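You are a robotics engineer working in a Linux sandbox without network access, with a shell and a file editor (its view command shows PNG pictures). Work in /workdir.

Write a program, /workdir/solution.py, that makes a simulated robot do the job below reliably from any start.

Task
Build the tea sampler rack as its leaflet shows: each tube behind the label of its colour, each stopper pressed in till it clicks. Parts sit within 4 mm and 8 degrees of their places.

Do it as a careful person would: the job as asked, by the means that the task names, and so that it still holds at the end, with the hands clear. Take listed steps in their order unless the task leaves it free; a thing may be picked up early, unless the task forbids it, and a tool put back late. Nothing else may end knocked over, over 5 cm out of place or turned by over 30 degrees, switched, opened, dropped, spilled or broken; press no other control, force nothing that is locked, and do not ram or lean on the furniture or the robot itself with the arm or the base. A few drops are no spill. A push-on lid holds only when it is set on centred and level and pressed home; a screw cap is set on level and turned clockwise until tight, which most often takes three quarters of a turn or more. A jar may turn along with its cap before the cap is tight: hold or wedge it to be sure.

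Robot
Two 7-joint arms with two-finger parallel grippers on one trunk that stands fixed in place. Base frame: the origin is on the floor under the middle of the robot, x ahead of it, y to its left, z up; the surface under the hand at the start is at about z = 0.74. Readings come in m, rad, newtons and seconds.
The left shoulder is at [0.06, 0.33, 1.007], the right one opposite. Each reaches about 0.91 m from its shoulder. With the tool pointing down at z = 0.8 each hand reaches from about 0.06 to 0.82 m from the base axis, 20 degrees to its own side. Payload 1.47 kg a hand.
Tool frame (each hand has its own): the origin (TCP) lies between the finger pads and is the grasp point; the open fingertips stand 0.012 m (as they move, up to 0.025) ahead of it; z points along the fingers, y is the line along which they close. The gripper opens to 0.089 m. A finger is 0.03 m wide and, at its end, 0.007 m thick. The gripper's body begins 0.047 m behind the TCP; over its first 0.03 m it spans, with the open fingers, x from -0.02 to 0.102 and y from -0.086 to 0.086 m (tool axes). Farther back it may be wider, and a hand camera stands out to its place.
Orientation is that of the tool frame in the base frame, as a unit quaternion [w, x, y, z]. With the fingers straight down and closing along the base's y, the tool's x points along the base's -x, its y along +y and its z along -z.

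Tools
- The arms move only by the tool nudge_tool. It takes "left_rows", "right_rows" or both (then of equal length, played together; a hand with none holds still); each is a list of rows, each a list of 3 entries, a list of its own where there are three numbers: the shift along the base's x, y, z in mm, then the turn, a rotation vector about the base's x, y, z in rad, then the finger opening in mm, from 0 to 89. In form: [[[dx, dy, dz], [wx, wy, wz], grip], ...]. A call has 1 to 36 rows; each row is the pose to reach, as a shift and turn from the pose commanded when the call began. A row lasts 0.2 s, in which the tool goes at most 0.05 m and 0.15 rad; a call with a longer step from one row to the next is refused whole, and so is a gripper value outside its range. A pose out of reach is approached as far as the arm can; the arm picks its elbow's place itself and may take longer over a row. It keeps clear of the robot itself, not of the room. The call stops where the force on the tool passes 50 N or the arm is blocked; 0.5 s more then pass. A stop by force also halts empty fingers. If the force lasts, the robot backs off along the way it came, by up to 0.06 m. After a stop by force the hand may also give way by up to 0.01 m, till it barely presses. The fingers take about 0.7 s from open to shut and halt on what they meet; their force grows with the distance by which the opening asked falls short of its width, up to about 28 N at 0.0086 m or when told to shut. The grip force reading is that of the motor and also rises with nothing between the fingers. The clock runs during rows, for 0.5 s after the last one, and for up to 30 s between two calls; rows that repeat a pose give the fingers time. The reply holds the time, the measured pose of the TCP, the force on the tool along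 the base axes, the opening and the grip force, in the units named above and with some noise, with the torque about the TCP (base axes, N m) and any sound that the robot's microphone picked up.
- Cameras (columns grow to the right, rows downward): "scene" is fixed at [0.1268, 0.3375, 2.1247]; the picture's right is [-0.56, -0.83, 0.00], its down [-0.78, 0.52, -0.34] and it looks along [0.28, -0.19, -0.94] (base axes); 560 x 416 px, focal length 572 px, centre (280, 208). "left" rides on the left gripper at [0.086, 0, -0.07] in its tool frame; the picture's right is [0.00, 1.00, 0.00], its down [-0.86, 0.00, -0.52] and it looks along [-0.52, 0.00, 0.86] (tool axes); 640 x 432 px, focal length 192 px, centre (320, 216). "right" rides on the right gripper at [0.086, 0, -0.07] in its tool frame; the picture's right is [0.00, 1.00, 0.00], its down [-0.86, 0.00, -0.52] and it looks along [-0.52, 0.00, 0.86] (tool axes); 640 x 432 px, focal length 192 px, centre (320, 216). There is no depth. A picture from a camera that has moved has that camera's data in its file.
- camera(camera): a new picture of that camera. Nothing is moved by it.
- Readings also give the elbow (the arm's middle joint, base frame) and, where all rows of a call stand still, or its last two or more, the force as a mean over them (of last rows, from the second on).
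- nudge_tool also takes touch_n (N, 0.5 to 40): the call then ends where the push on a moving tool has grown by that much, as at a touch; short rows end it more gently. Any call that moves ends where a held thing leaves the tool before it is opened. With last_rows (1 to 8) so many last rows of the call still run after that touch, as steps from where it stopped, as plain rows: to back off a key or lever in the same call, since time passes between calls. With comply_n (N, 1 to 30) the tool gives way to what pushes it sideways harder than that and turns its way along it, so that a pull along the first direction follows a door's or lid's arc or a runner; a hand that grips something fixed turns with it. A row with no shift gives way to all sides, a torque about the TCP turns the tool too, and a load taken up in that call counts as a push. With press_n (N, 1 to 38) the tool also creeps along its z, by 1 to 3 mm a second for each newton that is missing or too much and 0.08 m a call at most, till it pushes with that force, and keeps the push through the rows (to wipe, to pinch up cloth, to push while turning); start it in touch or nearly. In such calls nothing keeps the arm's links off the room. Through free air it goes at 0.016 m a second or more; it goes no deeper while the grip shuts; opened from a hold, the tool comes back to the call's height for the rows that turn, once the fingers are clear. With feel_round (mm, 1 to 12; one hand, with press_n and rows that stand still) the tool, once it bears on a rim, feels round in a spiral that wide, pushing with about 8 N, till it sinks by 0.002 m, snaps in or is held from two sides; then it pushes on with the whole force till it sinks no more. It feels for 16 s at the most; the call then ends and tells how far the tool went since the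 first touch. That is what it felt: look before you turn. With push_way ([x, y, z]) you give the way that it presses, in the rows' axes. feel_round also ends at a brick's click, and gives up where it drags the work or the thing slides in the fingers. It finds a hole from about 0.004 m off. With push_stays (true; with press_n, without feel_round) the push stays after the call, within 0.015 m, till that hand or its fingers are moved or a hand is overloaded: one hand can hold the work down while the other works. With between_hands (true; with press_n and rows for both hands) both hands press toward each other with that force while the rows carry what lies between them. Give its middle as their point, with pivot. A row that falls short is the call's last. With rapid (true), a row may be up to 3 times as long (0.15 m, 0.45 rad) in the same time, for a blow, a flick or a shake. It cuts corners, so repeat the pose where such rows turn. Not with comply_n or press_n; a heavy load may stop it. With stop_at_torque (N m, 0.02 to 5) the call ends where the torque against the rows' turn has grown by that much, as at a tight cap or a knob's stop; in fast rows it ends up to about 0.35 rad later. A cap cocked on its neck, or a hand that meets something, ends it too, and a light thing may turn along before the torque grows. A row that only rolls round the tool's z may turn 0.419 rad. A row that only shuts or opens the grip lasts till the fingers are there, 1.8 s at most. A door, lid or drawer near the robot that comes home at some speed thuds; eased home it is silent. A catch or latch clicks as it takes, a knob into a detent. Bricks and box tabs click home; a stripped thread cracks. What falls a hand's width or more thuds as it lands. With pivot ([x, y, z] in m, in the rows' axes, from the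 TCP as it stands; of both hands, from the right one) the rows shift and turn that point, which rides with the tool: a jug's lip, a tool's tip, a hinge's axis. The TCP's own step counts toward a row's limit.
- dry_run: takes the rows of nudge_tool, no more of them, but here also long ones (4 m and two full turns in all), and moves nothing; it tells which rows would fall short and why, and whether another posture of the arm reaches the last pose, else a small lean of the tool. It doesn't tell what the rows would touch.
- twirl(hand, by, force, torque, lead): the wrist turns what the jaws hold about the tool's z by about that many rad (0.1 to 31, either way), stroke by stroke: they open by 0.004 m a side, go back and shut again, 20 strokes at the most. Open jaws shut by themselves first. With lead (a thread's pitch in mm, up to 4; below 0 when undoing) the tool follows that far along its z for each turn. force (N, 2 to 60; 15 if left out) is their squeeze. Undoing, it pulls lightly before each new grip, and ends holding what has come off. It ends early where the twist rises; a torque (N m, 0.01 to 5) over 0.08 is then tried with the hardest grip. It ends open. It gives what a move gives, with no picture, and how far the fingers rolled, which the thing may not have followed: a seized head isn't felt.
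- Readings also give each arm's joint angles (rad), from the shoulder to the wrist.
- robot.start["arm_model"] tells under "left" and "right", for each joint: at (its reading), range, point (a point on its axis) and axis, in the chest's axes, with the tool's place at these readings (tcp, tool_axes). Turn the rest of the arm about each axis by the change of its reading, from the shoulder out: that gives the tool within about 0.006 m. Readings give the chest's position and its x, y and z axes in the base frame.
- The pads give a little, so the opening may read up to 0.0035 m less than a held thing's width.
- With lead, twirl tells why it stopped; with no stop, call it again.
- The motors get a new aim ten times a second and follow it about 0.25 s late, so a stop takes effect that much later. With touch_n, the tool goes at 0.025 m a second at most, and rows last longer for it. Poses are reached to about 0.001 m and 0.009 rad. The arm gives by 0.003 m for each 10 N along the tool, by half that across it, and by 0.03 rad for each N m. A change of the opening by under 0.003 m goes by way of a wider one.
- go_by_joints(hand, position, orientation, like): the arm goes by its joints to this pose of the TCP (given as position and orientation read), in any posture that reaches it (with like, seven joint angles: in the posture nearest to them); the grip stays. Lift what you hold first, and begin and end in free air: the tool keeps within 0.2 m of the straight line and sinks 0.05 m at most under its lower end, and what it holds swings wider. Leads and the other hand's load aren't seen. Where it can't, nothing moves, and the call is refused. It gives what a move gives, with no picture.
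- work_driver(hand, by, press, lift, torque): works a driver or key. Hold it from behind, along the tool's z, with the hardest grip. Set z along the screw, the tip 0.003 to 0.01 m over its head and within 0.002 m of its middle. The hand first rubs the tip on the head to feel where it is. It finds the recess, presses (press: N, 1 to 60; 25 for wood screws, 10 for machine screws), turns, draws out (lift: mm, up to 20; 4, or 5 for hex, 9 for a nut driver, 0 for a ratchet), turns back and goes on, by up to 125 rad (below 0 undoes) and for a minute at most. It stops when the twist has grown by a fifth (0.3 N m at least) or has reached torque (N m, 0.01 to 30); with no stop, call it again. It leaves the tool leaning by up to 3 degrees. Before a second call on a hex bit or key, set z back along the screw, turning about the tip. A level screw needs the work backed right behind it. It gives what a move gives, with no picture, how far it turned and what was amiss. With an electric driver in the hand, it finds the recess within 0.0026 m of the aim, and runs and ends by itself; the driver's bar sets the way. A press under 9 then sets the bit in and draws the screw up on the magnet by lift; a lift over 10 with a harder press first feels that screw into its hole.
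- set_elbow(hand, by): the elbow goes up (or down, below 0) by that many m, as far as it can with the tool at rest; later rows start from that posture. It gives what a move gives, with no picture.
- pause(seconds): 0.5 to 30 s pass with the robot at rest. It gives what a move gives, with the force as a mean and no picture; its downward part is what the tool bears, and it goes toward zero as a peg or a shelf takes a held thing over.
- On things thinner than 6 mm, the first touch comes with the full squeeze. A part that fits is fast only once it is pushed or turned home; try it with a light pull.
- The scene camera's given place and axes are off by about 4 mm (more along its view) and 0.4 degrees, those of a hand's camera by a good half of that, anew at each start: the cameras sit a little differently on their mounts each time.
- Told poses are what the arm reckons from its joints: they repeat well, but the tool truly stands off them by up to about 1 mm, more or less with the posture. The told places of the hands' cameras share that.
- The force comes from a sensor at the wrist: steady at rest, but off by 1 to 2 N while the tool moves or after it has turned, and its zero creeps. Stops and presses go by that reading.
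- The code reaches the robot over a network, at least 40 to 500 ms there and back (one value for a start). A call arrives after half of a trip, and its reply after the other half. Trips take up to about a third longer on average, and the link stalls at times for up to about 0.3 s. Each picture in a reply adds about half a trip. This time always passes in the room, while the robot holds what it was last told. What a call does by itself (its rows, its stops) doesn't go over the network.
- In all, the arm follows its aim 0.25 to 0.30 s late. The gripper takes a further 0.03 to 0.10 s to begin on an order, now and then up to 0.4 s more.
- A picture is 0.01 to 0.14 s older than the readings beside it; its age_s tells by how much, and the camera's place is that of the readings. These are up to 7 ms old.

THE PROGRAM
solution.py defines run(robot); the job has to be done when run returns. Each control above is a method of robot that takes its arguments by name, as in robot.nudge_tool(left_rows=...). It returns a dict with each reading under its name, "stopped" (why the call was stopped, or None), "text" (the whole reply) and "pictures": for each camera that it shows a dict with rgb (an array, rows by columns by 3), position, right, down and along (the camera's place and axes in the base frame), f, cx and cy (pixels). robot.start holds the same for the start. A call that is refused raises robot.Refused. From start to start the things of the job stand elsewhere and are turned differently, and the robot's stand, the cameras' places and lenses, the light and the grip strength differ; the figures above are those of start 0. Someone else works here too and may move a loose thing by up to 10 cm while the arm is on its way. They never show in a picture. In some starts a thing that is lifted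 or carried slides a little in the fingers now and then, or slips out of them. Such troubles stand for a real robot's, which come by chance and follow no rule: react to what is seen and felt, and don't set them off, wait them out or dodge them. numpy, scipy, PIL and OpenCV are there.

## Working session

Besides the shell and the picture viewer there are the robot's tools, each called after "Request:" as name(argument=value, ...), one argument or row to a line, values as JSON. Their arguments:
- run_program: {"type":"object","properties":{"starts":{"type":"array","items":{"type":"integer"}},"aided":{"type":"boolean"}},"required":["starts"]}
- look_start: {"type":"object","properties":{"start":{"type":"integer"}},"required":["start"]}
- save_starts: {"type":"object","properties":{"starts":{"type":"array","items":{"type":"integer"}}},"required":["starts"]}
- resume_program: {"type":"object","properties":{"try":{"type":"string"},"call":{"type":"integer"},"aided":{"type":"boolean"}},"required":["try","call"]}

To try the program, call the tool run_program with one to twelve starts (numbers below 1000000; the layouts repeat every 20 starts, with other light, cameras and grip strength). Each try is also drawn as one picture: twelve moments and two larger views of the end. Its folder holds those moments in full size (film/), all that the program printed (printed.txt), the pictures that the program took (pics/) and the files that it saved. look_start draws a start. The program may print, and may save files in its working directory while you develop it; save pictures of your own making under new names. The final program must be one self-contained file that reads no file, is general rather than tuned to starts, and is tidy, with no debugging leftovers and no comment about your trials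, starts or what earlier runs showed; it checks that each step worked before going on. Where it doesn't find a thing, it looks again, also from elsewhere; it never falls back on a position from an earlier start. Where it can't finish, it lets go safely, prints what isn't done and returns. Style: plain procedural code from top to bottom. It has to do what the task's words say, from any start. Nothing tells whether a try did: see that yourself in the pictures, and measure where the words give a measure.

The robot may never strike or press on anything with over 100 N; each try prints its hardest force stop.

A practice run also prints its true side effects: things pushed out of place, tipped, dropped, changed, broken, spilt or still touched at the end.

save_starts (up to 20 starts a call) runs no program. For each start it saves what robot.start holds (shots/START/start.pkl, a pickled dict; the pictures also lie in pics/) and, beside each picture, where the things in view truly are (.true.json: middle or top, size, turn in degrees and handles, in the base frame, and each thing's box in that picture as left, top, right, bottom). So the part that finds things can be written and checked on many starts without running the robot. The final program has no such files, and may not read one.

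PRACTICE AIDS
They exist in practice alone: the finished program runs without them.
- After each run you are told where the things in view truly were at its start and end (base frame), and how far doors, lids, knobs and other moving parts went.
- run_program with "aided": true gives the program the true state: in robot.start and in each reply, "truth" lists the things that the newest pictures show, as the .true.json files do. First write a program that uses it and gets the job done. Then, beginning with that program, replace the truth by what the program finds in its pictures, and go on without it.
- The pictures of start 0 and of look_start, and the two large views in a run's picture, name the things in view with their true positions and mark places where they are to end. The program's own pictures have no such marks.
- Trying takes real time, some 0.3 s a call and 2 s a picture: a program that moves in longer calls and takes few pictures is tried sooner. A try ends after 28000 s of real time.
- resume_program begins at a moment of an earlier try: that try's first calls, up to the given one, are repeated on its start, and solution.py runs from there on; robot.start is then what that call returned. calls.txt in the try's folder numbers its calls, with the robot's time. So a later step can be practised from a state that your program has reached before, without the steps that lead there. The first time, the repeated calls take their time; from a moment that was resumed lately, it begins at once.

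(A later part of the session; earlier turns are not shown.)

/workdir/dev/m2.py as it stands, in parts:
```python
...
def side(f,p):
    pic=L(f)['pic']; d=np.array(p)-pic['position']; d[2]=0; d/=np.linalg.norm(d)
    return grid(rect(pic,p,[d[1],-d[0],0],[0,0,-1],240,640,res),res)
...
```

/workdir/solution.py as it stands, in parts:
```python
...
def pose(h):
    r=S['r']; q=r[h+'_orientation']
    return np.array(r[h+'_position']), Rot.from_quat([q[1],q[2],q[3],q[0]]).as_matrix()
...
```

View /workdir/tmp/m.png

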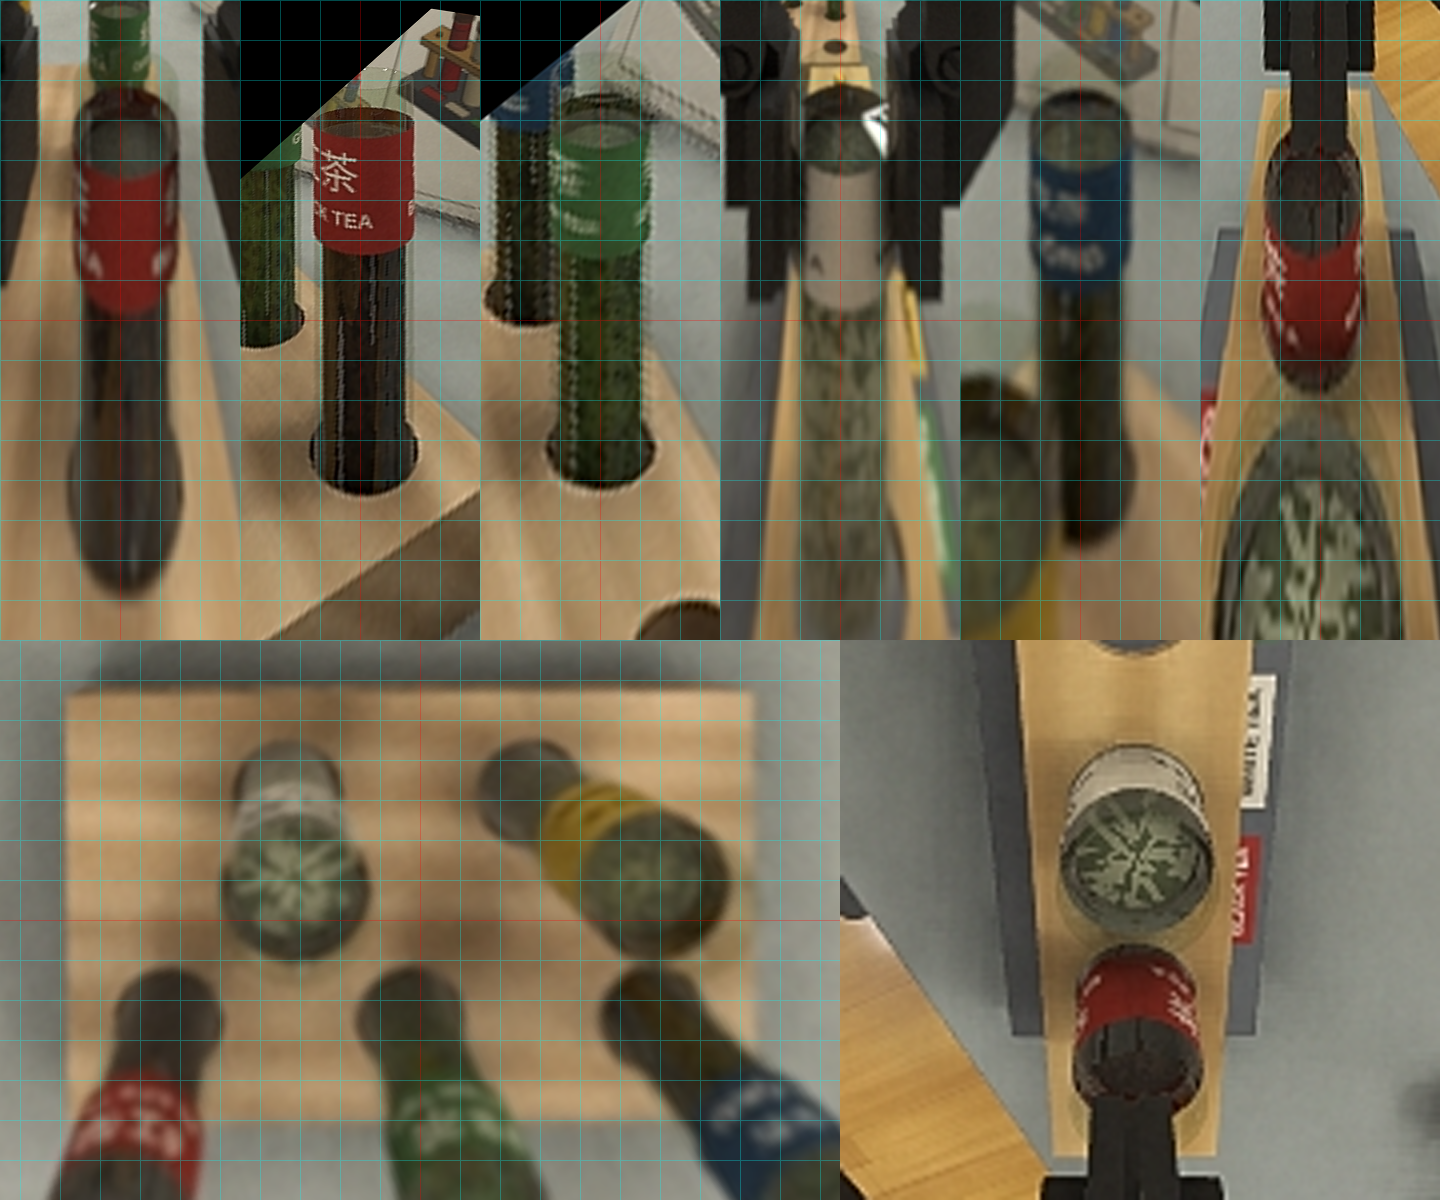

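```bash
cd /workdir/dev; cat > p0_head.py <<'EOF'
"""Builds the tea sampler rack: posts, rail, tubes and stoppers, in the leaflet's order."""
import cv2
import numpy as np
from scipy.optimize import least_squares
from scipy.spatial.transform import Rotation

TABLE = 0.74
UP = np.array([0.0, 0.0, 1.0])
SIDE = {"left": 1, "right": -1}
OTHER = {"left": "right", "right": "left"}
SHOULDER = {"left": np.array([0.06, 0.33, 1.007]), "right": np.array([0.06, -0.33, 1.007])}

state = {}


class Trouble(Exception):
    """A step did not work out and has to be begun again."""

EOF
cat > p1_motion.py <<'EOF'

# ---------------------------------------------------------------- geometry

def heading(yaw):
    return np.array([np.cos(yaw), np.sin(yaw), 0.0])


def at_height(point, z):
    return np.array([point[0], point[1], z])


def wrap(angle, period=2 * np.pi):
    return (angle + period / 2) % period - period / 2


def tool_axes(yaw, lean=0.0):
    """Fingers down, camera looking along yaw; a positive lean lifts the camera's side."""
    return Rotation.from_euler("ZY", [yaw, np.pi + lean]).as_matrix()


def fingertip(opening):
    """How far the fingertips stand ahead of the grasp point."""
    return np.sqrt(0.055 ** 2 - (opening / 2 - 0.009) ** 2) - 0.030


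def bearing(hand, point):
    away = point - SHOULDER[hand]
    return np.arctan2(away[1], away[0])


def wrist_turn(hand, point, yaw):
    """The last joint's turn from its stop, where the camera faces the shoulder."""
    return SIDE[hand] * (yaw - bearing(hand, point))


def longest_reach(z):
    return np.sqrt(0.635 ** 2 - (z + 0.247 - SHOULDER["left"][2]) ** 2) + 0.076


def spare_reach(hand, point):
    return longest_reach(point[2]) - np.hypot(*(point - SHOULDER[hand])[:2])


def within_reach(hand, point, spare=0.02):
    short = max(0.0, spare - spare_reach(hand, point))
    return point - short * heading(bearing(hand, point))


# ---------------------------------------------------------------- moving

def tool_pose(hand):
    reply = state["reply"]
    w, x, y, z = reply[hand + "_orientation"]
    return np.array(reply[hand + "_position"]), Rotation.from_quat([x, y, z, w]).as_matrix()


def opening(hand):
    return state["reply"][hand + "_opening"]


def start_arms(robot):
    state["reply"] = robot.start
    state["aim"] = {}
    for hand in SIDE:
        point, axes = tool_pose(hand)
        yaw = np.arctan2(-axes[1, 0], -axes[0, 0])
        turn = robot.start[hand + "_joint angles"][6] + np.pi
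        yaw += 2 * np.pi * SIDE[hand] * round((turn - wrist_turn(hand, point, yaw)) / (2 * np.pi))
        state["aim"][hand] = {"point": point, "axes": axes, "yaw": yaw, "lean": 0.0, "grip": opening(hand)}


def send(robot, hand, poses, **options):
    """One call through poses of (point, yaw, lean); keeps track of the commanded pose."""
    aim = state["aim"][hand]
    rows = []
    for point, yaw, lean in poses:
        turn = Rotation.from_matrix(tool_axes(yaw, lean) @ aim["axes"].T).as_rotvec()
        rows.append([(1000 * (point - aim["point"])).tolist(), turn.tolist(), float(1000 * aim["grip"])])
    reply = state["reply"] = robot.nudge_tool(**{hand + "_rows": rows}, **options)
    point, axes = tool_pose(hand)
    lag = [np.linalg.norm(point - p) + 0.1 * np.linalg.norm(axes - tool_axes(y, l)) for p, y, l in poses]
    goal, yaw, lean = poses[int(np.argmin(lag)) if reply["stopped"] else -1]
    aim.update(point=goal, axes=tool_axes(yaw, lean), yaw=yaw, lean=lean)
    if "row's line" in (reply["stopped"] or ""):
        aim["point"] = at_height(goal, point[2]) if np.hypot(*(point - goal)[:2]) < 0.003 else point
    elif reply["stopped"]:
        aim.update(point=point, axes=axes)
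    return reply


def travel(robot, hand, stations, step=0.04, **options):
    """Goes in straight lines through stations of (point, yaw, lean), slowing down at each."""
    aim = state["aim"][hand]
    last = (aim["point"], aim["yaw"], aim["lean"])
    poses = []
    for station in stations:
        shift, turn, tilt = station[0] - last[0], station[1] - last[1], station[2] - last[2]
        count = int(np.ceil(max(np.linalg.norm(shift) / step, np.hypot(turn, tilt) / 0.135, 1)))
        shares = np.cumsum([0.5] + [1] * (count - 1) + [0.5]) / count
        poses += [(last[0] + s * shift, last[1] + s * turn, last[2] + s * tilt) for s in shares]
        last = station
    while poses:
        count = sum(abs(yaw - aim["yaw"]) < 2.9 for _, yaw, _ in poses[:36])
        reply = send(robot, hand, poses[:count], **options)
        if reply["stopped"]:
            break
        poses = poses[count:]
    return reply
EOF
cat > log.py <<'EOF'


# ---- DEV HARNESS ----
import pickle as _pickle, time as _time, zlib as _zlib
class _Logged:
    def __init__(self, robot):
        self._r = robot; self.start = robot.start; self.Refused = robot.Refused
        self.f = open('log.pkl', 'wb'); self.n = 0
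        self._dump('start', {}, robot.start)
    def _dump(self, name, kw, r):
        r = dict(r); r['pictures'] = {c: {**p, 'rgb': cv2.imencode('.png', p['rgb'])[1]} for c, p in r.get('pictures', {}).items()}
        _pickle.dump((name, kw, r), self.f); self.f.flush()
    def __getattr__(self, name):
        fn = getattr(self._r, name)
        def call(**kw):
            r = fn(**kw); self.n += 1
            self._dump(name, kw, r)
            if r.get('heard') or r.get('stopped'): print('   [%d] t=%s heard=%s stopped=%s' % (self.n, r.get('t'), r.get('heard'), str(r.get('stopped'))[:90]))
            return r
        return call
_run = run
def run(robot):
    t0 = _time.time()
    try:
        _run(_Logged(robot))
    finally:
        print('real time %.0f s, began %s' % (_time.time() - t0, _time.strftime('%H:%M:%S', _time.gmtime(t0))))
EOF
cat > gather.py <<'EOF'

def T(robot,name):
    out=[]
    for t in state['truth']:
        if name in t['name']: out.append(t)
    return out
def go(robot,h,p,yaw,grip=None,via=None):
    if grip is not None: state['aim'][h]['grip']=grip
    a=state['aim'][h]
    st=[(np.array(p,float),yaw,0.0)]
    if via: st=[(at_height(a['point'],max(via,a['point'][2])),a['yaw'],0.0),(at_height(p,via),yaw,0.0)]+st
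    t0=state['reply']['t']
    r=travel(robot,h,st)
    q,R=tool_pose(h)
    print(h,np.round(p,3),'rel %.2f'%wrist_turn(h,np.array(p),yaw),'err',np.round((q-p)*1000,1),np.round(Rotation.from_matrix(R@tool_axes(yaw).T).as_rotvec(),3),r[h+'_joint angles'],'dt %.1f'%(r['t']-t0),[k for k in r if 'short' in k])
def yaw_rel(h,p,rel): return bearing(h,np.array(p))+SIDE[h]*rel
def yaw_near(h,p,a,lo=0.2):
    rel=(wrist_turn(h,np.array(p),a)-lo)%np.pi+lo
    return yaw_rel(h,p,rel)
def run(robot):
    start_arms(robot)
    state['truth']=robot.start['truth']
    for h in ('right','left'):
        if abs(state['aim'][h]['yaw'])>1: print('wrapped',h,state['aim'][h]['yaw'])
    order=sorted(SIDE,key=lambda h:-SIDE[h]*state['aim'][h]['point'][1],reverse=True)
    for h in order:
        go(robot,h,[0.40,SIDE[h]*0.22,1.06],0.0,0.089)
    seen={}
    for h in SIDE:
        r=robot.camera(camera=h)
        for t in r['truth']+state['truth']: seen[(t['name'],tuple(t['centre']))]=t
    state['truth']=list(seen.values())
    foot=T(robot,'foot')[0]; c=np.array(foot['centre']); a=np.radians(foot['yaw'])
    for h in ('left','right'):
        o=OTHER[h]
        if h=='left': go(robot,o,[0.36,SIDE[o]*0.42,1.06],yaw_rel(o,[0.36,SIDE[o]*0.42,1.06],0.5))
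        for rel,z,s in ((0.4,0.90,0.05),(1.5,0.97,0.0),(2.6,0.90,-0.05)):
            y=yaw_rel(h,c,rel)
            p=within_reach(h,at_height(c+0.01*heading(y)+s*heading(a),z))
            go(robot,h,p,y); robot.camera(camera=h)
        if h=='left':
            b=T(robot,'block')[0]; bc=np.array(b['centre']); y=yaw_near(h,bc,np.radians(b['yaw']))
            go(robot,h,within_reach(h,at_height(bc+0.03*heading(y),0.97)),y,0.042); robot.camera(camera=h)
            for t in T(robot,'cream')+T(robot,'blue'):
                p=np.array(t['centre'])
                go(robot,h,at_height(p,0.905),y,0.042,via=0.905); robot.camera(camera=h)
                go(robot,h,at_height(p,0.852),y); robot.camera(camera=h)
            go(robot,h,[0.36,0.42,1.06],yaw_rel(h,[0.36,0.42,1.06],0.5),via=0.95)
        else:
            for t in T(robot,'post')+sorted(T(robot,'stopper'),key=lambda t:-t['centre'][0])[:1]:
                p=np.array(t['centre']); y=yaw_rel(h,p,0.5 if p[0]>0.3 else 1.7); post='post' in t['name']
                go(robot,h,at_height(p,0.865 if post else 0.85),y,0.045,via=0.89); robot.camera(camera=h)
                go(robot,h,at_height(p,0.80 if post else 0.772),y); robot.camera(camera=h)
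            t=T(robot,'rail')[0]; p=np.array(t['centre']); y=yaw_near(h,p,np.radians(t['yaw']))
            go(robot,h,within_reach(h,at_height(p,0.89)),y,0.06,via=0.9); robot.camera(camera=h)
EOF
cat p0_head.py p1_motion.py gather.py log.py > ../solution.py; python3 -c "
import sys; sys.path.insert(0,'/workdir'); import solution as s, numpy as np
print(s.tool_axes(0).round(3)); print(s.tool_axes(0,0.3).round(3)); print(s.tool_axes(np.pi/2,0.3).round(3))
import pickle
from scipy.spatial.transform import Rotation as R
for k in range(8):
  d=pickle.load(open(f'/workdir/shots/{k}/start.pkl','rb')); s.state['reply']=d
  for h in s.SIDE:
    p,A=s.tool_pose(h); pic=d['pictures'][h]
    print(k,h,(A.T@(pic['position']-p)*1000).round(1),(A.T@pic['along']).round(4),(A.T@pic['right']).round(4))
"
```

```text
[[-1.  0.  0.]
 [ 0.  1.  0.]
 [-0.  0. -1.]]
[[-0.955  0.    -0.296]
 [ 0.     1.     0.   ]
 [ 0.296  0.    -0.955]]
[[-0.    -1.    -0.   ]
 [-0.955  0.    -0.296]
 [ 0.296  0.    -0.955]]
0 left [ 85.9  -0.1 -71.1] [-0.5162  0.0011  0.8564] [ 8.e-04  1.e+00 -8.e-04]
0 right [ 86.1  -1.  -70.1] [-0.516   0.0012  0.8565] [ 2.e-03  1.e+00 -1.e-04]
1 left [ 85.8   0.3 -71.4] [-5.156e-01 -4.000e-04  8.568e-01] [1.e-04 1.e+00 5.e-04]
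1 right [ 85.8   0.9 -69.5] [-5.162e-01 -5.000e-04  8.565e-01] [7.e-04 1.e+00 1.e-03]
2 left [ 85.8  -0.2 -71. ] [-0.5185  0.0009  0.855 ] [ 2.0e-04  1.0e+00 -1.1e-03]
2 right [ 86.   -1.1 -70.1] [-0.5172  0.0018  0.8559] [ 1.0e-04  1.0e+00 -2.1e-03]
3 left [ 85.6   0.2 -71. ] [-5.179e-01  2.000e-04  8.555e-01] [-3.e-04  1.e+00 -3.e-04]
3 right [ 85.5   0.6 -69.6] [-5.177e-01  1.000e-04  8.555e-01] [-8.e-04  1.e+00 -6.e-04]
4 left [ 85.8  -0.1 -71.4] [-0.5176 -0.0014  0.8556] [2.0e-04 1.0e+00 1.7e-03]
4 right [ 86.5  -0.4 -70. ] [-0.5173 -0.0014  0.8558] [-0.0012  1.      0.001 ]
5 left [ 85.6   0.3 -70.9] [-5.170e-01 -1.000e-04  8.559e-01] [1.3e-03 1.0e+00 9.0e-04]
5 right [ 85.    0.8 -70.2] [-0.5176 -0.0011  0.8556] [-3.0e-04  1.0e+00  1.1e-03]
6 left [ 85.6   0.  -71.2] [-0.5173  0.0012  0.8558] [ 1.7e-03  1.0e+00 -4.0e-04]
6 right [ 85.4  -0.9 -70.2] [-0.5179  0.0017  0.8555] [ 0.0011  1.     -0.0013]
7 left [ 86.1   0.  -71.4] [-5.169e-01  2.000e-04  8.561e-01] [8.e-04 1.e+00 3.e-04]
7 right [ 86.4   0.8 -69.7] [-0.517  -0.0015  0.8561] [-6.0e-04  1.0e+00  1.3e-03]
```

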